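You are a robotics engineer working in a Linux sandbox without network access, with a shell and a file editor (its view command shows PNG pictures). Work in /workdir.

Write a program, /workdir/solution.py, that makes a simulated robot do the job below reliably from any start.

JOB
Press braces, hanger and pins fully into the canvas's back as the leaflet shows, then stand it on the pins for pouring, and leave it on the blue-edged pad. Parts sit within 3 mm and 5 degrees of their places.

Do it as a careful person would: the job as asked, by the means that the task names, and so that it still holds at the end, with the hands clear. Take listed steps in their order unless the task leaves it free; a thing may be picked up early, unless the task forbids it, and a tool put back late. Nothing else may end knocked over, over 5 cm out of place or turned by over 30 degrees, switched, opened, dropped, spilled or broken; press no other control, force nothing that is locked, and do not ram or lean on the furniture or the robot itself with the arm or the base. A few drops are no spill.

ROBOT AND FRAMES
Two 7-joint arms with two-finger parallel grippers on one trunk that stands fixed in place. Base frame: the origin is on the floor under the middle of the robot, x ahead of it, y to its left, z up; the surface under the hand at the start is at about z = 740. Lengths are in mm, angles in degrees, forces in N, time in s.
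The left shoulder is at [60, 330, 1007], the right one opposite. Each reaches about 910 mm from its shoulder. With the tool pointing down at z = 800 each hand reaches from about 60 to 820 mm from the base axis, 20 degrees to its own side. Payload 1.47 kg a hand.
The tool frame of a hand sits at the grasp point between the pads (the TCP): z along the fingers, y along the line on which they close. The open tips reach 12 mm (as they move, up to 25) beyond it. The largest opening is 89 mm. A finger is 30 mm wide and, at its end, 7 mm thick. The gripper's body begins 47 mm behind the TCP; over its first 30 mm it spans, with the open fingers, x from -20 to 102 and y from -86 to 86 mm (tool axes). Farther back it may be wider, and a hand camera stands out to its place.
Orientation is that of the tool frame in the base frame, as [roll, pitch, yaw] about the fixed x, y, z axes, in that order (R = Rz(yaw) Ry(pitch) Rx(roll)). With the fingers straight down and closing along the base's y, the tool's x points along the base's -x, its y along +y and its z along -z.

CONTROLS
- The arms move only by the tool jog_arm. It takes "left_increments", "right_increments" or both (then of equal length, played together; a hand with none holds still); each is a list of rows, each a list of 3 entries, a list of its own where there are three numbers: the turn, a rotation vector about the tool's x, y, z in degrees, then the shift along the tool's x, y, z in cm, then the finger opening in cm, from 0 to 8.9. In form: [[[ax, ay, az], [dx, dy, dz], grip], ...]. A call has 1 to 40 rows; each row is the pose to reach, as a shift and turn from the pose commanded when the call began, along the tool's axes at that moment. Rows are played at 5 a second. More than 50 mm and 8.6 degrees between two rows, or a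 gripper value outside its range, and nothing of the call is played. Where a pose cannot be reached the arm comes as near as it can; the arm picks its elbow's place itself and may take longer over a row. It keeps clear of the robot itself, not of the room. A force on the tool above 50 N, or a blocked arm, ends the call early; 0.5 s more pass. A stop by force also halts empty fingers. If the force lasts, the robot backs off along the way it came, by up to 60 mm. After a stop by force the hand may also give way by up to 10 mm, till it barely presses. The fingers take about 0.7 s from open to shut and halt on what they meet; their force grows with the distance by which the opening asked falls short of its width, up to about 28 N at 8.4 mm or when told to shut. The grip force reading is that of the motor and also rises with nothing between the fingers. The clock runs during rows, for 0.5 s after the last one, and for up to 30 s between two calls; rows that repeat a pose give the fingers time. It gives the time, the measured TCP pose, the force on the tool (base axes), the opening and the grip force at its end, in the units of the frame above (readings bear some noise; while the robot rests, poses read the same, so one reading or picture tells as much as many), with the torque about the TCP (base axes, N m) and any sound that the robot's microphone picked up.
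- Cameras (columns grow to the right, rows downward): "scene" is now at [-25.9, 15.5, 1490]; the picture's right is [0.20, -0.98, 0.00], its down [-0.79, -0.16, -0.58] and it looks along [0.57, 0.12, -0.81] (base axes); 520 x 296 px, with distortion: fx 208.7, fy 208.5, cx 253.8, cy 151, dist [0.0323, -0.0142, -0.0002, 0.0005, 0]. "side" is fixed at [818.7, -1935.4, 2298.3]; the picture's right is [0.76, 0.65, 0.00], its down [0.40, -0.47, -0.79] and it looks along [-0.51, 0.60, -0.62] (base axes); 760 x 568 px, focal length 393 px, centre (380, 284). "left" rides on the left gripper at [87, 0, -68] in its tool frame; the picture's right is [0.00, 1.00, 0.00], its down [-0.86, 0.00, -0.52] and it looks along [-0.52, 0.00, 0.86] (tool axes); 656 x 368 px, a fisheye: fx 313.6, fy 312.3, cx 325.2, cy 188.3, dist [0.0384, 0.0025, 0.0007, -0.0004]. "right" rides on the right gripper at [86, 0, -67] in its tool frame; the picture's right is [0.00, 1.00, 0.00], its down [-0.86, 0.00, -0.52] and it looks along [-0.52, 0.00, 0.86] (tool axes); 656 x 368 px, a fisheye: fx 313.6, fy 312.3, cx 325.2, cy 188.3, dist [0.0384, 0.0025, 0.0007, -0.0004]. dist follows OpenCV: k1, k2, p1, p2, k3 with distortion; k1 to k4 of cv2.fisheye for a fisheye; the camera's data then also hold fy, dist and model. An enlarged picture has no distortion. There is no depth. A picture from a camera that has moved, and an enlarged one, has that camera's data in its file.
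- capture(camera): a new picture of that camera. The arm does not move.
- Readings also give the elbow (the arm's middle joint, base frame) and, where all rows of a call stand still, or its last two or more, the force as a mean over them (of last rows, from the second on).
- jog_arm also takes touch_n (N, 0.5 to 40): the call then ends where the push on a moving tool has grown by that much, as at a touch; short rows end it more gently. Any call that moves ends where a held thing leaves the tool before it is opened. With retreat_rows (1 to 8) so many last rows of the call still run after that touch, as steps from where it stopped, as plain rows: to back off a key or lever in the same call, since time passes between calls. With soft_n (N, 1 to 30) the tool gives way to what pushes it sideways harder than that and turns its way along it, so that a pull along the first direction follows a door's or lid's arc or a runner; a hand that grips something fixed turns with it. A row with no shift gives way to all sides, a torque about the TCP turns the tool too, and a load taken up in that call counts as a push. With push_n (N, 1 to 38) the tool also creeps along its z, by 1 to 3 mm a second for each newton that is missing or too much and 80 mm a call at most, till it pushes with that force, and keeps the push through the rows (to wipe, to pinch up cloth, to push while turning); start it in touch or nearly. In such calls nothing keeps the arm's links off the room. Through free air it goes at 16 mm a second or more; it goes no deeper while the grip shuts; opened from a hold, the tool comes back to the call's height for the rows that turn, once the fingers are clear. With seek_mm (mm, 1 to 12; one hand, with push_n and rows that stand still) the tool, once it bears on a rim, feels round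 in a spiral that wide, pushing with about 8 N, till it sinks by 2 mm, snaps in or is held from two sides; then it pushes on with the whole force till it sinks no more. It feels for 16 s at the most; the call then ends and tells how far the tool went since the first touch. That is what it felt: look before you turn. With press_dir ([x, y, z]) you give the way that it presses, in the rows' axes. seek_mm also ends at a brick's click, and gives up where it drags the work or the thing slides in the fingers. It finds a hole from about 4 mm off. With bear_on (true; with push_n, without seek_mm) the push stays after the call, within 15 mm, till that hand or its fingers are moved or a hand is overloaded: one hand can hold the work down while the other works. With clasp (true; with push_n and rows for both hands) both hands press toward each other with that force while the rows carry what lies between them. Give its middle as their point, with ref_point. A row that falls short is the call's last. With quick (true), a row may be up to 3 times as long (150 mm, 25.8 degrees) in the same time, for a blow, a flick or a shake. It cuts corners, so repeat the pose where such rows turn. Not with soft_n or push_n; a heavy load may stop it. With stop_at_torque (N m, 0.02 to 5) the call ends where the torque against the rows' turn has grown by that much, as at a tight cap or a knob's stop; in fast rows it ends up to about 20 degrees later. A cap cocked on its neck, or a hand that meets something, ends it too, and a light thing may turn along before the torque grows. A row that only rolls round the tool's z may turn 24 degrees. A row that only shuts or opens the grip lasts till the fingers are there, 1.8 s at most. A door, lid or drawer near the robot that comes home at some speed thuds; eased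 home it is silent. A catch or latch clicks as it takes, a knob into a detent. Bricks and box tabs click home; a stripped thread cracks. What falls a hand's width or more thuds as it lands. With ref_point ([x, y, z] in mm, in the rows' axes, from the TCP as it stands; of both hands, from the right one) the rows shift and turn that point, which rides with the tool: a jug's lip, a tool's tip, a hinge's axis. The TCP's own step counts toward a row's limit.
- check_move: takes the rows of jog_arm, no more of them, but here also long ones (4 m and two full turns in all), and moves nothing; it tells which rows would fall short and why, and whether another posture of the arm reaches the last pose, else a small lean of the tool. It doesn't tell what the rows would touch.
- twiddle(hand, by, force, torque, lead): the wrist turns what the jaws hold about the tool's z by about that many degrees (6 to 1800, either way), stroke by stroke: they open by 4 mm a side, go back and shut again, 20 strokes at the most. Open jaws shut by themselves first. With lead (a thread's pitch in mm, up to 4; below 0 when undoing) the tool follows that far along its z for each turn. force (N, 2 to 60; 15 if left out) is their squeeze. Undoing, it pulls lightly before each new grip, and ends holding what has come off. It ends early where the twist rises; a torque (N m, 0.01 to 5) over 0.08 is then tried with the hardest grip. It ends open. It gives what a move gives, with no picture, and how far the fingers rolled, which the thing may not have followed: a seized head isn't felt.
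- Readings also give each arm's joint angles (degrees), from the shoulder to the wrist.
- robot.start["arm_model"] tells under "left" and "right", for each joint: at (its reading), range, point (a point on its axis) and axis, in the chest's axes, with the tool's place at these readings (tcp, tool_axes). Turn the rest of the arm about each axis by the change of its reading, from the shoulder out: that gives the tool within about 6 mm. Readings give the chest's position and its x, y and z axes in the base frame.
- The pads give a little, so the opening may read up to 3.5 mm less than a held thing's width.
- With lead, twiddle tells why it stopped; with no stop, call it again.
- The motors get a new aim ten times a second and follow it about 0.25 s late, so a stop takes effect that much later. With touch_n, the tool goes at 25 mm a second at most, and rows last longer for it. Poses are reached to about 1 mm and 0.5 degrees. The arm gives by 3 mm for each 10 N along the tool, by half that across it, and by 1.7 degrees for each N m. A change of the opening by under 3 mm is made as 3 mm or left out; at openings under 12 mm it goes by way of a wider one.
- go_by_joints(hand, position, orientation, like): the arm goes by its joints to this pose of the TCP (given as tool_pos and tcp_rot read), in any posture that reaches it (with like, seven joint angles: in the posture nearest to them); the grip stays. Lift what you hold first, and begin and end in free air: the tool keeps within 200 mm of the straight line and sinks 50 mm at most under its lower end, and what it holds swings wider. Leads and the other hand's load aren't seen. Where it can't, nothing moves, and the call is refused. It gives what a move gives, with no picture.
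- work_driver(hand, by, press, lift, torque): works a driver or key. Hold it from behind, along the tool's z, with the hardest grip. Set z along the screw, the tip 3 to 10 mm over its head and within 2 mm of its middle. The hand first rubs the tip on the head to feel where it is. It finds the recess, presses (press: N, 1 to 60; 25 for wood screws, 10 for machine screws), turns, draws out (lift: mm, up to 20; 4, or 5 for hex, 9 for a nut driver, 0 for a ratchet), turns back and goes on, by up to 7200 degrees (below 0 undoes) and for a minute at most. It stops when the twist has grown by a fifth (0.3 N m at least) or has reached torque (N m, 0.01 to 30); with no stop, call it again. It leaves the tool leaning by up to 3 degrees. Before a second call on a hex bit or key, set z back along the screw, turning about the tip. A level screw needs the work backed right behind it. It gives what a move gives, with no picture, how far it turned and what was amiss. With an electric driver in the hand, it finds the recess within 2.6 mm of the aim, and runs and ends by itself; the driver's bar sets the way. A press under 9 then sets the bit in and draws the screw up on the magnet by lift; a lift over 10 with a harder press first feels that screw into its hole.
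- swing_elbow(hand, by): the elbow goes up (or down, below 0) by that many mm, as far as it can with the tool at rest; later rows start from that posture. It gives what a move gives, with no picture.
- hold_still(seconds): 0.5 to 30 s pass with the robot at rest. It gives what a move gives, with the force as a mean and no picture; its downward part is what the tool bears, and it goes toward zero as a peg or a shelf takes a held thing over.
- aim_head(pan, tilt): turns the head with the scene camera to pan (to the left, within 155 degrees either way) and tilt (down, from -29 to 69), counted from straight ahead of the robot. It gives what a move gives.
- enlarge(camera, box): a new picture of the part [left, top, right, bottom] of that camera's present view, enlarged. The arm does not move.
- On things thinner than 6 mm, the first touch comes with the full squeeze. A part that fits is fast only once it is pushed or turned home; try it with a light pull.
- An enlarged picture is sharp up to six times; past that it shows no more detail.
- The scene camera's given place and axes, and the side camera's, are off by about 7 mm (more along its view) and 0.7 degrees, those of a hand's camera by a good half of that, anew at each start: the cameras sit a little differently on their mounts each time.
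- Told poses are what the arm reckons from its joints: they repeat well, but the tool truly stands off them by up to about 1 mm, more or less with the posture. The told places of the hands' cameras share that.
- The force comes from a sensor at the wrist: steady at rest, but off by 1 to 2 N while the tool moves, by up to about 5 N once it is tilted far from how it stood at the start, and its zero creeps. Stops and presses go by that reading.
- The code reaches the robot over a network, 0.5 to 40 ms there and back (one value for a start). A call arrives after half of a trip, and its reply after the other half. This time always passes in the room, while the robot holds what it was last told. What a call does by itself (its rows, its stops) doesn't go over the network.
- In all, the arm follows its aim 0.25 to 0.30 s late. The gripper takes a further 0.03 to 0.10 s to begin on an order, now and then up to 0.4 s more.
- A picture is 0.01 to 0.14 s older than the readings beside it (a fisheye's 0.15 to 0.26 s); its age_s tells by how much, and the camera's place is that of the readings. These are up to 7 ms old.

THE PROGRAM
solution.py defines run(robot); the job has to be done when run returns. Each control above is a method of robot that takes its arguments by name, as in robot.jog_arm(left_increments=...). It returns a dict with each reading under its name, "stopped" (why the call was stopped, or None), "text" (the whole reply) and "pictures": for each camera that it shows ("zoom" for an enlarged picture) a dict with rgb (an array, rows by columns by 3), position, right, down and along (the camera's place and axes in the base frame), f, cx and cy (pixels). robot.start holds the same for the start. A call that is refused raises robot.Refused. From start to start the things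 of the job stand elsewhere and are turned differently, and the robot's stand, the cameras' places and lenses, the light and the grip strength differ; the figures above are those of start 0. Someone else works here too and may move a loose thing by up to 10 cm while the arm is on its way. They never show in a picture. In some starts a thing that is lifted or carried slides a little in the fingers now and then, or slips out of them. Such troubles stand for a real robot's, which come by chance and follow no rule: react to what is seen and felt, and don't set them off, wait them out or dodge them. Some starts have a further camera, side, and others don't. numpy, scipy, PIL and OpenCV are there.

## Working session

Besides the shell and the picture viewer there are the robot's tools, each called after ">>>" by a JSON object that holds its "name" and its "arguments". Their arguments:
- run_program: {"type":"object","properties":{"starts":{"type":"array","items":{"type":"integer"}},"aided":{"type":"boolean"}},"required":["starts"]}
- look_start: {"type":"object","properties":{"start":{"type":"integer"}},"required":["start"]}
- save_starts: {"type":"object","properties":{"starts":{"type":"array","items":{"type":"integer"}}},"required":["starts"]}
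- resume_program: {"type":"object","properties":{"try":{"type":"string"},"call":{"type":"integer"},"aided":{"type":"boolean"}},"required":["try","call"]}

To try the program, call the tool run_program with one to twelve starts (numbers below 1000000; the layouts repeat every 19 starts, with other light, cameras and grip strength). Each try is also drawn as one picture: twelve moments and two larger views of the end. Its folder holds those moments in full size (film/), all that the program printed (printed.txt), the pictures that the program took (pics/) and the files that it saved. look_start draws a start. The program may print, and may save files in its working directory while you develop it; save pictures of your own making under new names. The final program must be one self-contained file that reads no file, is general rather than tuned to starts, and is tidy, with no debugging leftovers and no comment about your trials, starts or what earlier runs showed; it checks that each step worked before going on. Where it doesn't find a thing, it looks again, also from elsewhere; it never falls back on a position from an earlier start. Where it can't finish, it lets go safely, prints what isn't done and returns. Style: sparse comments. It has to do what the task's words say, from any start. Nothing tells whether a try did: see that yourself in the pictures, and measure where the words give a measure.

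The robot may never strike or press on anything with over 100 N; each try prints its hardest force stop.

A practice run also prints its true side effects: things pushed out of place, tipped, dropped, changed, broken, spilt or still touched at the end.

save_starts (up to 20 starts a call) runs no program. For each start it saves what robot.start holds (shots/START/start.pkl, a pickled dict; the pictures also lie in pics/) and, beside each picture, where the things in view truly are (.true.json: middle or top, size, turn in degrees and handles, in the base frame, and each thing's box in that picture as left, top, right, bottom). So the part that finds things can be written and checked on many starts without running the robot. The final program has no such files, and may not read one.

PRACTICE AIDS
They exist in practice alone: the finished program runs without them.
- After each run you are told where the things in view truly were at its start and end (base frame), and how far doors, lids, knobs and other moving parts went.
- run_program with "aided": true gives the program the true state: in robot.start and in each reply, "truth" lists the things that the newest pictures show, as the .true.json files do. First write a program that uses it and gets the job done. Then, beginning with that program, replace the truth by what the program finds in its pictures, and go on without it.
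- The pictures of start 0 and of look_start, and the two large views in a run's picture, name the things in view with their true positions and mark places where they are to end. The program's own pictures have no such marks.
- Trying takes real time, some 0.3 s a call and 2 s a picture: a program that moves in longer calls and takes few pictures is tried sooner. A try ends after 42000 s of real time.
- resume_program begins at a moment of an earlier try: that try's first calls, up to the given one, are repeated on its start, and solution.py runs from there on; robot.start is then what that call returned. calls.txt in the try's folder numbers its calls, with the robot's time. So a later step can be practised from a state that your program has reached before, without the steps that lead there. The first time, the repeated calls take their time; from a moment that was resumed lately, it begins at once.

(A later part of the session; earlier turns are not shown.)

```bash
cd /workdir && awk '/STATE .* 7 /{f=1} f' runs/047_start56/log.txt | cut -c1-230 | sed 's/ q \[[^]]*\]//' | head -150
```

```text
STATE 166 7 clock 209.10
  #167 212s go_ l [368.7, 321.2, 964.8] [179.8, -28.9, 65.4] F [0.7, -0.4, 0.5] g 88.80   
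  #168 213s jog l [370.0, 320.1, 963.9] [-179.9, -29.4, 64.7] F [1.0, -0.5, 0.4] g 88.80   
  #170 pic {'camera': 'left', 'box': [125, 0, 525, 368]}
  #171 217s go_ l [594.5, 359.6, 964.1] [-179.9, -29.1, 3.1] F [0.9, 0.3, 1.2] g 88.80   
  #172 218s jog l [593.1, 359.6, 965.7] [-179.9, -29.2, 2.6] F [0.6, 0.2, 1.2] g 88.80   
  #174 pic {'camera': 'left', 'box': [154, 28, 501, 327]}
  #175 220s go_ l [470.0, 359.1, 1075.3] [-179.9, -29.1, 3.6] F [0.7, 0.3, 1.5] g 88.80   
  #176 221s jog l [470.0, 359.0, 1074.3] [-179.9, -28.9, 3.6] F [0.8, 0.2, 1.4] g 88.80   
  #178 pic {'camera': 'left', 'box': [191, 0, 464, 355]}
long brace [(0.64, <[489.3 398.5 768.4] [ -0.    0.5 157.5]>), (0.64, <[489.3 398.5 768.4] [ -0.    0.5 157.5]>), (0.3, <[501.6 227.1 772.4] [-0.  -3.3  1. ]>), (0.1, <[492.  222.4 756.7] [-0.1 -5.6  1.7]>)]
  #179 227s go_ l [300.0, 500.3, 1007.1] [179.9, -0.2, 35.0] F [0.5, 0.1, 0.2] g 88.80   
  #180 228s jog l [300.2, 500.1, 1007.0] [-179.9, -0.1, 34.9] F [0.5, 0.0, 0.2] g 88.80   
  #181 230s go_ r [436.9, -281.3, 977.6] [-179.0, -14.4, 6.7] F [-0.1, 0.0, -0.2] g 88.80   
  #182 231s go_ r [362.4, -7.3, 960.6] [179.7, -28.9, 46.8] F [0.1, 0.0, -0.3] g 88.80   
  #183 232s jog r [362.7, -7.6, 960.7] [-179.8, -29.3, 46.5] F [0.2, 0.0, -0.4] g 88.80   
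  #185 pic {'camera': 'right', 'box': [90, 0, 563, 368]}
  #186 235s go_ r [605.3, 0.7, 960.7] [-180.0, -28.8, 31.1] F [-0.3, 0.1, -0.3] g 88.80   
  #187 235s jog r [604.7, 0.7, 960.9] [-180.0, -29.0, 31.1] F [-0.2, -0.1, -0.5] g 88.80   
  #189 pic {'camera': 'right', 'box': [84, 0, 569, 368]}
  #190 238s go_ r [483.4, -2.3, 1069.8] [179.9, -29.3, 37.6] F [0.0, 0.2, -0.3] g 88.80   
  #191 240s jog r [482.6, -3.2, 1070.7] [-179.7, -28.9, 37.4] F [-0.1, 0.1, -0.3] g 88.80   
  #193 pic {'camera': 'right', 'box': [105, 0, 551, 368]}
long brace [(0.0, <[505.5 202.9 771.4] [0.  0.5 0.1]>), (0.0, <[ 510.4 -171.1  757.5] [ 0.  -0.1 -0.1]>), (0.0, <[517.1 215.5 747.6] [0.  3.4 1.2]>), (0.0, <[417.7   0.7 770.5] [ 0.   0.1 88.8]>)]
  #194 246s go_ r [474.9, -319.1, 1041.8] [-180.0, -14.7, 0.8] F [0.1, -0.3, -0.1] g 88.80   
  #195 248s go_ r [301.1, -498.9, 1007.2] [-180.0, 0.1, -35.0] F [0.1, 0.1, -0.2] g 88.80   
  #196 250s jog r [299.8, -501.3, 1006.4] [-180.0, 0.1, -35.1] F [0.1, 0.0, -0.1] g 88.80   
  #197 252s go_ l [373.2, 579.1, 964.6] [-179.7, -29.0, 71.3] F [0.8, -0.1, 0.6] g 88.80   
  #198 252s jog l [373.4, 578.9, 964.7] [179.8, -29.1, 71.5] F [0.9, -0.2, 0.4] g 88.80   
  #200 pic {'camera': 'left', 'box': [144, 8, 505, 347]}
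  #201 256s go_ l [598.0, 602.0, 965.0] [179.9, -28.8, 26.9] F [0.8, 0.0, 1.3] g 88.80   
  #202 256s jog l [597.3, 602.3, 963.8] [-179.9, -29.3, 26.4] F [1.1, 0.2, 1.1] g 88.80   
  #204 pic {'camera': 'left', 'box': [145, 0, 509, 368]}
  #205 259s go_ l [474.8, 597.8, 1073.8] [-179.9, -29.2, 32.7] F [0.9, 0.2, 0.7] g 88.80   
  #206 260s jog l [475.9, 598.0, 1075.0] [-179.9, -29.0, 32.6] F [0.8, 0.1, 1.2] g 88.80   
  #208 pic {'camera': 'left', 'box': [153, 0, 502, 368]}
long brace [(0.08, <[381.5 756.1 771.1] [-0.   0.1 -0.2]>), (0.07, <[364.8 757.9 753.1] [ 0.  -0.9 -0.5]>), (0.07, <[393.5 758.2 753. ] [ 0.  -0.1 -0.1]>), (0.07, <[395.1 756.7 769.1] [-0.   0.4 -0.2]>)]
  #209 266s go_ l [299.5, 500.3, 1006.9] [180.0, 0.0, 35.2] F [0.3, -0.1, 0.0] g 88.80   
  #210 266s jog l [300.7, 499.4, 1006.9] [180.0, 0.1, 34.7] F [0.3, 0.0, -0.2] g 88.80   
  #211 269s go_ r [371.1, -286.7, 960.0] [179.8, -29.1, -58.0] F [0.1, 0.0, -0.4] g 88.80   
  #212 270s jog r [371.3, -287.8, 961.0] [-179.7, -29.3, -58.7] F [0.2, -0.1, -0.5] g 88.80   
  #214 pic {'camera': 'right', 'box': [119, 0, 537, 368]}
  #215 273s go_ r [600.6, -319.2, 960.5] [179.9, -28.8, 0.8] F [0.0, -0.2, -0.6] g 88.80   
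  #216 274s jog r [599.6, -319.5, 960.3] [179.9, -29.4, 1.3] F [-0.1, -0.2, -0.6] g 88.80   
  #218 pic {'camera': 'right', 'box': [155, 35, 498, 330]}
  #219 276s go_ r [475.5, -319.3, 1070.8] [179.8, -29.3, 1.4] F [0.1, -0.2, -0.2] g 88.80   
  #220 277s jog r [476.9, -320.2, 1070.8] [-179.5, -28.7, 1.2] F [0.0, -0.1, -0.4] g 88.80   
  #222 pic {'camera': 'right', 'box': [197, 6, 460, 354]}
long brace [(0.39, <[ 510.1 -187.6  771.6] [0.1 4.3 1.4]>), (0.39, <[ 510.2 -187.6  771.6] [0.1 4.4 1.4]>), (0.03, <[ 491.9 -181.2  750.7] [ 0.  -4.5 -1.2]>), (0.03, <[ 491.9 -181.2  750.7] [ 0.  -4.5 -1.2]>)]
   -> <[489.3 398.5 768.4] [ -0.    0.5 157.5]> [{'centre': [490.0, 399.0, 765.0], 'yaw': -22.0, 'tilt': 0}]
  #223 283s go_ r [299.5, -500.0, 1006.7] [-180.0, 0.0, -35.2] F [0.1, 0.1, -0.3] g 88.80   
  #224 284s jog r [301.1, -500.1, 1006.9] [179.9, 0.0, -35.1] F [0.4, 0.0, -0.4] g 88.80   
  #225 286s go_ l [444.2, 464.8, 964.0] [179.3, -0.4, 6.1] F [0.5, -0.1, 0.6] g 88.80   
  #226 288s go_ l [564.1, 367.8, 870.5] [-180.0, -0.3, -22.5] F [0.3, 0.0, 0.0] g 88.80   
  #227 289s jog l [565.5, 366.9, 830.2] [-179.9, -0.5, -22.6] F [0.3, -0.4, 0.2] g 88.80   
  #228 291s jog l [565.7, 366.8, 830.3] [-179.9, -0.5, -22.6] F [0.4, -0.5, 0.1] g 36.00   
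  #230 pic {'camera': 'left', 'box': [257, 0, 386, 353]}
pick <[489.3 398.5 768.4] [  0.   -0.5 -22.5]> <[489.5 399.  769.7] [ -0.   -0.5 -22.4]> 0.90
  #231 292s jog l [563.7, 368.0, 807.7] [-179.9, -0.5, -22.6] F [0.2, 0.0, 0.2] g 36.00   
  #232 293s jog l [564.3, 368.2, 807.0] [179.6, -0.7, -22.1] F [0.5, 0.1, 0.2] g 36.00   
  #233 294s jog l [565.4, 367.5, 786.8] [-179.9, -0.5, -22.6] F [0.2, 0.4, 0.2] g 36.00 {'touch_n': 4}  
  #234 298s jog l [565.2, 367.5, 786.6] [-179.9, -0.5, -22.6] F [0.2, 0.1, 0.1] g 24.80   
  #235 303s jog l [504.9, -61.9, 807.8] [179.9, 0.0, -89.9] F [0.4, -0.2, -0.1] g 23.20   
  #236 304s jog l [504.9, -57.7, 811.7] [-180.0, -0.1, -90.4] F [0.6, 0.2, -0.1] g 0.00  stopped in row 1 (left hand): the held thing left the tool; the commanded pose is now the measured one 
TROUBLE fitting the long brace the long brace slipped in the fingers call 237
  #238 307s jog l [505.1, -57.8, 861.7] [179.9, 0.0, -90.4] F [0.3, 0.0, 0.1] g 0.00   
  #239 308s jog l [504.8, -57.5, 869.5] [179.9, 0.0, -90.4] F [0.3, 0.0, 0.0] g 0.00   
  #240 309s go_ l [496.1, -13.6, 974.7] [-171.7, -11.3, -64.7] F [0.5, 0.3, 0.5] g 0.00   
  #241 311s go_ l [470.8, 45.5, 1062.9] [-180.0, -29.0, -34.9] F [0.5, 0.4, 1.2] g 0.00   
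  #242 313s jog l [469.7, 46.7, 1062.2] [-180.0, -29.0, -35.0] F [0.6, 0.4, 1.2] g 0.00   
  #243 314s jog l [469.7, 47.2, 1062.1] [-180.0, -29.0, -35.0] F [0.6, 0.2, 1.3] g 88.80   
  #245 pic {'camera': 'left', 'box': [146, 3, 506, 349]}
canvas 0.93 <[505.1  19.7 758. ] [-0.   0.  89.9]> [1.0, 0.0]
back up 1.85
   -> <[505.   19.9 758. ] [-0.   0.  89.8]> [{'centre': [505.0, 20.0, 749.0], 'yaw': 90.0, 'tilt': 0}]
lay out <[504.5  19.7 758. ] [ 0.  0. 90.]> 0.57 0.20
  #246 318s go_ l [458.7, 278.3, 1004.9] [-178.9, -20.6, -43.2] F [0.6, 0.5, 0.8] g 88.80   
  #247 320s go_ l [365.5, 396.5, 964.3] [-179.8, -29.3, -55.1] F [0.0, 0.4, 0.7] g 88.80   
  #248 320s jog l [366.8, 396.0, 964.4] [179.7, -28.9, -54.9] F [0.4, 0.3, 0.8] g 88.80   
  #250 pic {'camera': 'left', 'box': [113, 0, 538, 368]}
  #251 324s go_ l [594.3, 359.2, 964.2] [179.9, -29.0, 3.0] F [0.6, 0.7, 1.4] g 88.80   
  #252 325s jog l [594.1, 359.6, 964.3] [179.9, -29.0, 3.0] F [0.6, 0.7, 1.4] g 88.80   
  #254 pic {'camera': 'left', 'box': [152, 27, 501, 329]}
  #255 328s go_ l [469.6, 359.0, 1074.9] [180.0, -29.1, 3.5] F [0.9, 0.1, 1.3] g 88.80   
  #256 328s jog l [469.7, 358.8, 1073.8] [-180.0, -29.1, 4.0] F [0.7, 0.6, 1.4] g 88.80   
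  #258 pic {'camera': 'left', 'box': [189, 0, 465, 356]}
long brace [(0.17, <[494.8 171.9 753.2] [0.  1.2 1.3]>), (0.16, <[494.5 184.2 757.3] [-0.  -1.   0.3]>), (0.13, <[501.8 225.9 772.2] [-0.  -3.2  1.5]>), (0.1, <[491.4 221.9 754.7] [-0.1 -5.7  1.7]>)]
  #259 335s go_ l [299.5, 499.9, 1006.5] [-180.0, -0.1, 35.1] F [0.4, 0.0, 0.2] g 88.80   
  #260 336s jog l [300.7, 499.5, 1007.4] [-180.0, -0.1, 35.0] F [0.4, 0.1, 0.1] g 88.80   
  #261 338s go_ r [436.3, -280.4, 980.2] [-179.2, -14.6, 6.6] F [0.1, 0.2, -0.4] g 88.80   
  #262 339s go_ r [362.3, -7.0, 960.7] [179.8, -29.0, 46.7] F [0.0, 0.1, -0.5] g 88.80   
  #263 340s jog r [362.7, -7.4, 961.0] [180.0, -29.1, 46.6] F [0.1, -0.1, -0.7] g 88.80   
  #265 pic {'camera': 'right', 'box': [90, 0, 562, 368]}
  #266 343s go_ r [604.1, 1.4, 960.8] [-179.9, -29.2, 31.1] F [0.1, 0.0, -0.4] g 88.80   
  #267 344s jog r [605.3, 1.3, 959.6] [-179.9, -29.2, 31.1] F [-0.2, -0.1, -0.2] g 88.80   
  #269 pic {'camera': 'right', 'box': [84, 0, 570, 368]}
  #270 346s go_ r [481.5, -1.8, 1070.6] [179.8, -29.4, 37.5] F [-0.2, 0.4, -0.3] g 88.80   
  #271 347s jog r [483.6, -2.3, 1070.3] [-179.5, -28.8, 37.7] F [0.1, 0.4, -0.5] g 88.80   
  #273 pic {'camera': 'right', 'box': [105, 0, 553, 368]}
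long brace [(0.03, <[505.1  44.9 758.1] [ 0.  -0.1 89.9]>), (0.02, <[505.   20.7 758.1] [ 0.  -0.1 89.9]>), (0.02, <[505.   20.7 758.1] [ 0.  -0.1 90. ]>), (0.0, <[505.8 203.1 771.3] [0.  0.8 0.3]>)]
  #274 353s go_ r [475.5, -317.5, 1042.1] [180.0, -14.6, 1.0] F [-0.1, 0.2, -0.3] g 88.80   
  #275 355s go_ r [298.5, -500.5, 1006.9] [-179.6, -0.2, -34.9] F [0.0, -0.2, 0.1] g 88.80   
  #276 356s jog r [301.6, -499.0, 1007.1] [179.6, 0.4, -35.0] F [0.0, 0.1, -0.4] g 88.80   
  #278 358s go_ l [345.5, 613.0, 964.3] [179.9, -29.1, 11.4] F [0.8, 0.3, 1.5] g 88.80   
  #279 359s jog l [346.5, 612.8, 964.5] [180.0, -29.1, 11.3] F [0.7, 0.6, 1.6] g 88.80   
  #281 pic {'camera': 'left', 'box': [170, 8, 483, 348]}
  #282 363s go_ l [596.9, 603.1, 964.6] [-179.8, -29.1, 26.6] F [0.6, 0.2, 1.4] g 88.80   
  #283 364s jog l [597.8, 602.0, 964.6] [-179.8, -29.0, 26.6] F [0.5, 0.3, 1.5] g 88.80   
  #285 pic {'camera': 'left', 'box': [143, 0, 508, 366]}
  #286 367s go_ l [476.6, 598.1, 1074.3] [179.8, -29.1, 32.3] F [0.4, 0.2, 1.3] g 88.80   
  #287 368s jog l [475.7, 598.0, 1075.2] [179.8, -29.1, 32.8] F [0.6, 0.2, 1.1] g 88.80   
  #289 pic {'camera': 'left', 'box': [151, 0, 501, 368]}
long brace [(0.07, <[631.7 758.  751.4] [-0.   0.2 -0. ]>), (0.0, <[444.3 654.1 758.7] [-0.   0.1 -0. ]>), (0.0, <[402.4 709.5 764.6] [-0.   0.1  0.1]>), (0.0, <[426.7 711.1 775.5] [-0.   0.1  0.1]>)]
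  #290 373s go_ l [300.8, 499.5, 1007.7] [-179.9, -0.3, 35.3] F [0.1, 0.2, 0.2] g 88.80   
  #291 374s jog l [299.9, 500.4, 1006.2] [179.7, 0.2, 34.7] F [0.4, 0.0, 0.0] g 88.80   
  #292 377s go_ r [371.3, -287.2, 960.6] [179.9, -29.0, -58.5] F [0.2, -0.1, -0.4] g 88.80   
  #293 378s jog r [370.0, -287.2, 960.4] [179.9, -29.0, -57.9] F [0.2, 0.1, -0.4] g 88.80   
  #295 pic {'camera': 'right', 'box': [117, 0, 536, 368]}
  #296 382s go_ r [600.7, -320.3, 960.8] [-180.0, -29.0, 0.8] F [0.0, 0.2, -0.4] g 88.80   
  #297 383s jog r [599.2, -319.1, 959.9] [-180.0, -29.0, 1.3] F [-0.1, 0.0, -0.3] g 88.80   
  #299 pic {'camera': 'right', 'box': [156, 33, 499, 328]}
  #300 385s go_ r [476.1, -320.3, 1070.6] [-179.9, -29.0, 1.3] F [0.4, 0.0, -0.5] g 88.80   
  #301 386s jog r [476.1, -320.3, 1070.9] [-179.9, -29.0, 1.3] F [0.1, 0.0, -0.5] g 88.80   
  #303 pic {'camera': 'right', 'box': [196, 7, 459, 355]}
long brace [(0.35, <[ 507.4 -187.8  771.1] [0.  1.9 0.6]>), (0.26, <[ 505.2 -187.8  771.2] [-0.  -0.3  0. ]>), (0.11, <[ 494.3 -168.9  749.4] [ 0.  -1.2  5.6]>), (0.01, <[ 516.8 -179.   742.6] [0.  0.9 0.3]>)]
   -> <[ 507.4 -187.8  771.1] [0.  1.9 0.6]> [{'centre': [505.0, 19.0, 754.0], 'yaw': -90.0, 'tilt': 0}]
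  #304 392s go_ r [300.2, -500.3, 1007.1] [-180.0, -0.2, -35.0] F [0.0, 0.1, -0.3] g 88.80   
  #305 393s jog r [300.6, -500.2, 1006.9] [-180.0, -0.1, -35.0] F [-0.1, 0.3, -0.5] g 88.80   
  #306 395s go_ l [531.8, 248.2, 995.4] [-179.4, 3.6, -73.3] F [0.1, 0.1, 0.1] g 88.80   
  #307 397s go_ l [426.5, -189.2, 869.4] [179.7, -2.1, -179.4] F [0.1, -0.3, -0.1] g 88.80   
  #308 398s jog l [427.1, -188.2, 835.4] [-179.9, -1.9, -179.5] F [0.4, 0.0, -0.2] g 88.80   
  #309 400s jog l [427.2, -188.5, 835.7] [-179.8, -1.8, -179.4] F [0.3, 0.1, 0.3] g 35.60   
  #311 pic {'camera': 'left', 'box': [258, 0, 386, 351]}
pick <[ 507.4 -187.8  771.1] [  -0.    -1.9 -179.4]> <[ 507.2 -187.2  771.2] [  -0.    -1.9 -179.5]> 0.10
TROUBLE fitting the long brace the long brace is not where it was call 311
  #312 403s jog l [427.7, -188.2, 885.4] [-179.8, -1.8, -179.4] F [0.3, -0.1, 0.1] g 35.60   
  #313 405s go_ l [468.4, -85.7, 993.1] [-167.5, -5.7, -109.6] F [0.4, 0.0, 0.5] g 35.60   
  #314 407s go_ l [470.3, 47.0, 1062.3] [179.8, -29.3, -34.9] F [0.4, 0.4, 1.3] g 35.60   
  #315 408s jog l [470.0, 46.0, 1062.7] [-179.7, -29.0, -34.7] F [0.4, 0.6, 1.2] g 35.60   
  #316 409s jog l [470.1, 46.1, 1062.6] [-179.7, -29.0, -34.7] F [0.5, 0.6, 1.2] g 88.80   
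  #318 pic {'camera': 'left', 'box': [147, 4, 507, 349]}
canvas 0.92 <[504.8  19.7 758. ] [-0.   0.  89.8]> [1.0, 0.0]
back up 1.84
   -> <[504.8  19.8 758. ] [-0.   0.  89.8]> [{'centre': [505.0, 20.0, 749.0], 'yaw': 90.0, 'tilt': 0}]
lay out <[504.5  49.7 758. ] [ 0.  0. 90.]> 29.91 0.22
  #319 414s go_ l [365.7, 397.0, 964.1] [-179.8, -29.0, -54.8] F [0.4, 0.4, 0.8] g 88.80   
  #320 415s jog l [366.1, 395.9, 965.1] [179.8, -29.2, -54.7] F [0.4, 0.7, 0.8] g 88.80   
  #322 pic {'camera': 'left', 'box': [113, 0, 538, 368]}
  #323 418s go_ l [594.4, 359.0, 964.6] [179.8, -28.9, 2.9] F [0.8, 0.6, 1.5] g 88.80   
  #324 419s jog l [594.2, 360.3, 964.9] [-179.6, -29.0, 3.1] F [0.7, 0.4, 1.5] g 88.80   
```

```bash
cd /workdir && cat src/f_bench.py src/h_brace.py
```

```text
BARE, WHOLE = ('canvas',), ('canvas', 'fitted')


class Bench:
    """The hands, and what is known of the things on the table."""

    def __init__(self, robot):
        self.robot, self.things = robot, {'mast': Box(Pose((-100, 0, 1150)), np.array([75, 75, 450]))}
        self.readings = dict(robot.start, snaps=0)
        self.left, self.right = (Hand(robot, side, self.things, self.readings) for side in ('left', 'right'))
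        self.left.other, self.right.other = self.right, self.left
        self.pad = self.canvas = None
        self.facing = 90
        self.fitted, self.pins, self.tried = {}, [], []

    @property
    def snaps(self):
        """How many snaps have been heard in the present step."""
        return self.readings['snaps']

    def boxes(self, but=()):
        return chosen(self.things, but)

    def forget(self, kind):
        for name in [name for name in self.things if name.startswith(kind)]:
            del self.things[name]

    def worn(self, grip):
        """The cost of a grip that is like one that was tried before."""
        return sum(2 * (length < 30) + 2 * (length < 8 and angle < 8) for length, angle in map(grip.apart, self.tried))

    def use(self, hand):
        """Takes the other hand out of the way."""
        hand.other.park()
        return hand

    def put_canvas(self, pose):
        self.canvas = pose
        self.things['canvas cloth'] = Box(pose @ Pose(-Z * (THICK - 1)), np.append(CANVAS, 1))
        for k in range(4):
            a, b = np.roll(CANVAS, k)
            bar = flat(0, 0, 0, 90 * k) @ Pose((0, b - BAR / 2, -THICK / 2))
            self.things['canvas bar %d' % k] = Box(pose @ bar, np.array([a, BAR / 2, THICK / 2]))
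        self.forget('fitted')
        for name, box in self.fitted.items():
            self.things['fitted ' + name] = Box(pose @ box.pose, box.half)

    def over_canvas(self, point, margin=0.0):
        return bool((np.abs(self.canvas.inv()(point)[:2]) < CANVAS + margin).all())

    def exposure(self, point):
        """The cost of holding a thing near the table's edge, which runs just in front of the pad."""
        return max(0, -PAD[0] + 65 - self.pad.inv()(point)[0]) / 25

    def hide_fitted(self, picture, kinds, margin):
        for name, box in self.fitted.items():
            if name.startswith(kinds):
                picture.hide((self.canvas @ box.pose)(corners(box.half + margin)))

    def scene_pictures(self):
        """Pictures from the head with the arms out of the way, first as it stands and then turned about."""
        self.left.park()
        self.right.park()
        self.left.wait()
        for pan in (None, 0, 25, -25):
            if pan is not None:
                self.robot.aim_head(pan=pan, tilt=50)
                self.left.wait()
            yield Picture(self.robot.enlarge(camera='scene', box=[120, 45, 390, 199])['pictures']['zoom'])

    def spot_canvas(self, picture):
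        score, pose = search([picture], Grid(flat(600, 50, BACK, 0), (420, 520), 4), FRAME, range(0, 180, 2))[0]
        return fit_outline([picture], pose, FRAME, (8, 4), step=8)[0] if score > 0.5 else None

    def survey(self):
        """Finds the pad, the canvas and the leaflet roughly, with the head's camera."""
        for picture in self.scene_pictures():
            self.pad, canvas = find_pad(picture), self.spot_canvas(picture)
            leaflet = self.pad and find_leaflet(picture, self.pad)
            if canvas and leaflet:
                self.put_leaflet(leaflet)
                return self.put_canvas(canvas)
        raise Trouble('the pad, the canvas and the leaflet were not all found')

    def see_pad(self):
        """Finds the pad and the leaflet finely, with a hand's camera."""
        hand = self.use(self.left)
        for distance in (460, 420, 500):
            hand.visit(self.pad.p, distance, off=0)
            pad = find_pad(hand.look(self.pad(corners(np.append(PAD + 50, 0)))))
            sheet = self.things['leaflet'].pose
            hand.visit(sheet((40, -50, 0)), distance, slants=(40, 30, 50), off=0)
            leaflet = pad and find_leaflet(hand.look(sheet(corners(np.append(SHEET_HALF + 40, 0)))), pad)
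            if leaflet:
                self.pad = pad
                return self.put_leaflet(leaflet)
        raise Trouble('the pad and the leaflet were not found')

    def put_leaflet(self, foot):
        self.things['leaflet'] = Box(foot @ SHEET @ Pose((0, SHEET_HALF[1], -20)), np.append(SHEET_HALF + 5, 25))

    def open_rings(self):
        return [ring for ring in RINGS if all(box_distance(box, ring) > 1 for box in self.fitted.values())]

    def hanger_side(self, picture, pose):
        """How well the picture shows the hanger, or its holes, where they are on a canvas at that pose."""
        if 'hanger' in self.fitted:
            return fit_outline([picture], pose @ HANGER_SEAT, rectangle(*HANGER[:2]), (3, 1.2), (2, 2, *FIXED[2:]), 1.5)[1]
        return len(find_rings(picture, pose, 7, HANGER_HOLES)) / 2

    def see_canvas(self, hand):
        """Finds the canvas, which lies on its face, from above."""
        self.use(hand)
        for attempt in range(4):
            self.put_canvas(flat(*self.canvas.p[:2], BACK, self.canvas.yaw))
            hand.visit(self.canvas.p, 400 + 30 * (attempt % 2), off=2)
            hand.clear_view()
            picture = hand.look(self.canvas(corners(np.append(CANVAS, 0))), 25 + 40 * attempt)
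            _, pose = search([picture], Grid(Pose(self.canvas.p), 360, 3), FRAME, range(0, 180, 2))[0]
            pose, share = fit_outline([picture], pose, FRAME, (6, 3), step=6)
            askew, score = fit_outline([picture], pose, FRAME, (12, 8, 5, 3), (20, 20, 15, 5, 5, 20), 6)
            if score > share + 0.08 and not lies_level(askew):
                pose = askew
            ways = sorted((pose, pose @ flat(0, 0, 0, 180)), key=lambda way: way.apart(self.canvas)[1])
            sides = [self.hanger_side(picture, way) for way in ways]
            dbg('canvas', score, pose, sides)  #DBG
            if score > 0.65 and back_up(picture, pose):
                pose, centred = ways[int(sides[1] > sides[0] + 0.4)], norm(pose.p - self.canvas.p) < 60
                sights = find_rings(picture, pose, 7, self.open_rings())
                self.put_canvas(fit_rings(sights, pose) if len(sights) > 2 and lies_level(pose) else pose)
                dbg('   ->', self.canvas, true(self.robot, 'pouring canvas'))  #DBG
                if centred and (np.ptp(sides) > 0.4 or hand.load or attempt > 1):
                    return picture
            elif not hand.load:
                self.put_canvas(next(filter(None, map(self.spot_canvas, self.scene_pictures())), self.canvas))
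        raise Trouble('the canvas was not found')

    def check_canvas(self, picture):
        """Corrects the canvas's place from a close picture; tells whether it was there."""
        self.hide_fitted(picture, ('pin', 'hanger'), 3)
        edges = FRAME + 3 * POCKETS + [edge for brace in (LONG, SHORT) if brace.name in self.fitted
                                       for edge in brace.seat(rectangle(*brace.half[:2]))]
        shifts = [(x, y, 0) for x in (0, -4, 4) for y in (0, -4, 4)]
        pose, share = refit([picture], self.canvas, edges, shifts, (3, 1.5, 1), (4, 4, 0.01, 0.01, 0.01, 1.5), 2.5)
        each_way = [fit_outline([picture], pose, [(a, b) for a, b in edges if abs(a[k] - b[k]) > 1], (1,), FIXED, 1.5)[1]
                    for k in (0, 1)]
        dbg('check canvas', pose, share, np.round(each_way, 2))  #DBG
        found = share > 0.4 and min(each_way) > 0.25
        if found:
            self.put_canvas(pose)
        return found

    def check_holes(self, picture, holes):
        """Corrects the canvas's place so that these holes lie where a close picture shows them."""
        if not self.check_canvas(picture):
            return False
        found = [(hole, find_ring(picture, self.canvas(hole), 7)) for hole in holes]
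        shifts = [picture.on_level(uv, BACK) - self.canvas(hole) for hole, uv in found if uv is not None]
        dbg('holes', shifts)  #DBG
        if shifts:
            self.put_canvas(self.canvas.moved(np.mean(shifts, 0)))
        return bool(shifts)

    def calibrate(self, hand):
        """Learns the camera's seat on the hand from the canvas's rings."""
        hand.correction = Pose()
        sights, canvas = find_rings(self.see_canvas(hand), self.canvas, 7, RINGS), self.canvas
        near = min(canvas(PIN_HOLES), key=lambda p: abs(norm(p - hand.shoulder) - 560))
        for target, distance, azimuth, slant, margin in (
                (canvas.p, 330, 80, 0, 220), (near, 170, 80, 0, 25), (near, 170, 0, 30, 25),
                (near, 170, -80, 0, 25), (canvas.p, 330, -80, 0, 220), (canvas.p, 330, 0, 30, 220)):
            options = list(product((1, 0.75, 0.5, 0.25), (0, 15, 30, -15, -30)))
            hand.begin([[hand.viewpoint(target, distance, bearing(target - hand.shoulder) + a * azimuth, slant + s, 5)]
                        for a, s in options], [3 - 3 * a + abs(s) / 15 for a, s in options], fingers=True)
            sights += find_rings(hand.look(target, margin), canvas, 13, RINGS)
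            hand.correction, canvas, agreeing = fit_camera(sights, canvas)
        dbg('calibration', len(sights), hand.correction, canvas, agreeing)  #DBG
        if agreeing < max(15, 0.8 * len(sights)):
            raise Trouble('the pictures of the %s camera do not agree' % hand.side)
        self.put_canvas(canvas)

    def scan(self, hand, area):
        """Pictures from above that show each place of an area of the table twice."""
        self.use(hand)
        a, b = area.half
        pictures = []
        for x, distance, half in ((-0.46 * a, 320, 0.63 * a), (0.46 * a, 320, 0.63 * a), (0, 430, a)):
            hand.visit(area.pose((x, 0, 0)), distance, off=2)
            hand.clear_view()
            pictures.append(hand.look(area.pose((x, 0, 0) + corners((half, b, 0)))))
            self.hide_fitted(pictures[-1], 'pin', 4)
        return pictures

    def areas(self, side):
        """Where to look for things that belong to one side of the pad: there first, then everywhere else."""
        for y, b in ((340 * side, 200), (0, 250), (600 * side, 150), (-340 * side, 200)):
            middle = self.pad @ Pose((10, y, 0))
            if abs(middle.p[1]) < 800:
                yield self.left if middle.p[1] > 100 else self.right, Box(middle, (270, b))

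    def see_brace(self, brace):
        """Finds a loose brace: the first plain sight of it, or else the best one of all."""
        self.things.pop(brace.name, None)
        fits = []
        for hand, area in self.areas(1):
            fits.append(find_brace(self.scan(hand, area), brace, area))
            if fits[-1][1] > 0.65:
                break
        pose, share = max(fits, key=lambda fit: fit[1])
        if share < 0.28:
            raise Trouble('the %s was not found' % brace.name)
        dbg('   ->', pose, true(self.robot, brace.name))  #DBG
        self.things[brace.name] = Box(pose @ Pose(-Z * brace.half[2]), brace.half)
        self.things.setdefault('rest of ' + brace.name, Box(flat(*pose.p[:2], TABLE + 9, pose.yaw), (112, 28, 9)))
        return pose

    def see_small_parts(self):
        """Looks over one area after another, notes the loose pins and their block, and yields the pictures."""
        self.put_pins([])
        for k, (hand, area) in enumerate(self.areas(-1)):
            pictures = self.scan(hand, area)
            block = find_block(pictures, area) if k == 0 else None
            if block:
                self.things['block'] = Box(block @ Pose(-Z * BLOCK[2]), BLOCK)
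            known = [box.pose.p for name, box in self.things.items() if name.startswith(('loose pin', 'fitted pin'))]
            self.put_pins(self.pins + [p for p in find_pins(pictures, area) if all(norm(pin_middle(p) - k) > 15 for k in known)])
            yield hand, area, pictures

    def put_pins(self, pins):
        self.pins = pins
        self.forget('loose pin')
        for k, pin in enumerate(pins):
            self.things['loose pin %d' % k] = Box(Pose(pin_middle(pin), pin.R), (9.5, 9.5, PIN_HEIGHT / 2))


def brace_in_view(brace, eye):
    """The edges of a brace's end, and of its sides near that end, as seen from a place in its frame."""
    a, b, _ = brace.half - 0.15
    return [((a, -b, z), (a, b, z)) for z in (0, -9 * (eye[0] > a + 5))] * 2 + [((a, y, 0), (a - 150, y, 0)) for y in (b, -b)]


def pick_brace(bench, brace):
    """Picks the brace up and brings it over its seat; tells the grip, its pose in the hand, and the seat."""
    hand, gap = bench.left, 2 * brace.half[1]
    lying = bench.see_brace(brace)
    ways, costs, choices = [], [], []
    for end, seat, lean, inset in product((0, 180), (brace.seat, brace.seat @ flat(0, 0, 0, 180)), (0, 12, 24), (72, 55)):
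        grip = pinch(np.array([brace.half[0] - inset, 0, lean / 4 - 8]), tool_axes(0, lean), gap, 0)
        start, goal = lying @ flat(0, 0, 0, end), bench.canvas @ seat
        high = max(start.p[2], BACK + 12) + 22
        near, over = flat(goal.p[0], start.p[1], high, start.yaw), flat(*goal.p[:2], high, goal.yaw)
        path = [start.moved(45 * Z), start, flat(*start.p[:2], high, start.yaw), near]
        crowding = cramped(bench, start @ grip, gap + 9, brace.name)
        if crowding < 20:
            ways.append([pose @ grip for pose in path + [near.toward(over, k / 5) for k in range(1, 6)] + [goal]])
            costs.append(lean / 6 - inset / 10 + crowding / 3 + bench.worn(start @ grip) / 2)
            choices.append((start, grip, seat))
    if not ways:
        drag_clear(bench, brace.name, lying([(x, 0, 0) for x in (0, 45, -45)]))
        raise Trouble('there was no room to grip the ' + brace.name)
    k = bench.use(hand).begin(ways, costs, gap=gap + 11)
    (start, grip, seat), way = choices[k], ways[k]
    bench.tried.append(start @ grip)
    hand.grip(gap + 11)
    picture = hand.look(start([(brace.half[0] + 15, 0, 0), (brace.half[0] - 130, 0, 0)]), 25)
    edges = brace_in_view(brace, start.inv()(picture.camera.p))
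    seen, share = fit_outline([picture], start, edges, (4, 2, 1), (4, 3, 3, 0.01, 0.5, 1), 2)
    dbg('pick', start, seen, share)  #DBG
    if share < 0.6:
        raise Trouble('the %s is not where it was' % brace.name)
    pinch_at(hand, seen @ grip, gap, brace.name)
    held = hand.pose.inv() @ seen
    del bench.things[brace.name]
    hand.go(*way[2:-1], speed=120, spin=30)
    return grip, held, seat


def aim_brace(bench, hand, brace, grip, held, seat):
    """Looks at the held brace and the pocket under its end together; tells its pose in the hand."""
    for _ in range(2):
        goal = bench.canvas @ seat
        hand.go(goal @ Pose((-12, 0, 45)) @ grip)
        picture = hand.look(goal([(brace.half[0] + 30, 0, 0), (0, 0, 0)]), 25)
        seen, share = refit([picture], hand.pose @ held, brace_in_view(brace, held.inv()(MOUNT.p)), [(x, 0, 0) for x in (0, -6, 6)],
                            (3, 1.5, 0.8), (5, 1, 1, 0.01, 1, 0.5), 2)
        dbg('held', hand.pose.inv() @ seen, share)  #DBG
        if share < 0.6:
            raise Trouble('the %s has shifted in the fingers' % brace.name)
        held = hand.pose.inv() @ seen
        picture.hide(seen(corners(brace.half + (2, 2, 1)) - Z * brace.half[2]))
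        if bench.check_canvas(picture):
            return held
        bench.see_canvas(hand)
    raise Trouble('the pockets for the %s were not found' % brace.name)


def lay_brace(bench, brace):
    hand = bench.left
    grip, held, seat = pick_brace(bench, brace)

    def height():
        return (hand.pose @ held).p[2] - BACK

    for _ in range(5):
        held = aim_brace(bench, hand, brace, grip, held, seat)
        goal = bench.canvas @ seat @ held.inv()
        hand.go(goal.moved(15 * Z))
        hand.settle(goal.moved(15 * Z), 2)
        hand.feel(goal.moved(2 * Z), 4)
        dbg('lay', height(), hand.read('torque'))  #DBG
        if height() > 2.6:
            wiggle(hand, bench.canvas.p, 5, 2.2, 1.1)
            dbg('wiggled', height(), hand.read('torque'))  #DBG
        if height() < 4.5:
            hand.push(8, [hand.pose] * 5)
            hand.push(1, [hand.pose] * 4)
            hand.release(35)
            return bench.see_canvas(hand)
        hand.go(hand.pose.moved(20 * Z), speed=50)
    raise Trouble('the %s did not go into its pockets' % brace.name)


def fit_brace(bench, brace):
    reach = brace.half[0] - 25
    fit(bench, brace.name, lambda: lay_brace(bench, brace), brace.seat([(x, 0, 0) for x in (28 * (brace is LONG), reach, -reach)]),
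        Box(brace.seat @ Pose(-Z * brace.half[2]), brace.half))
```

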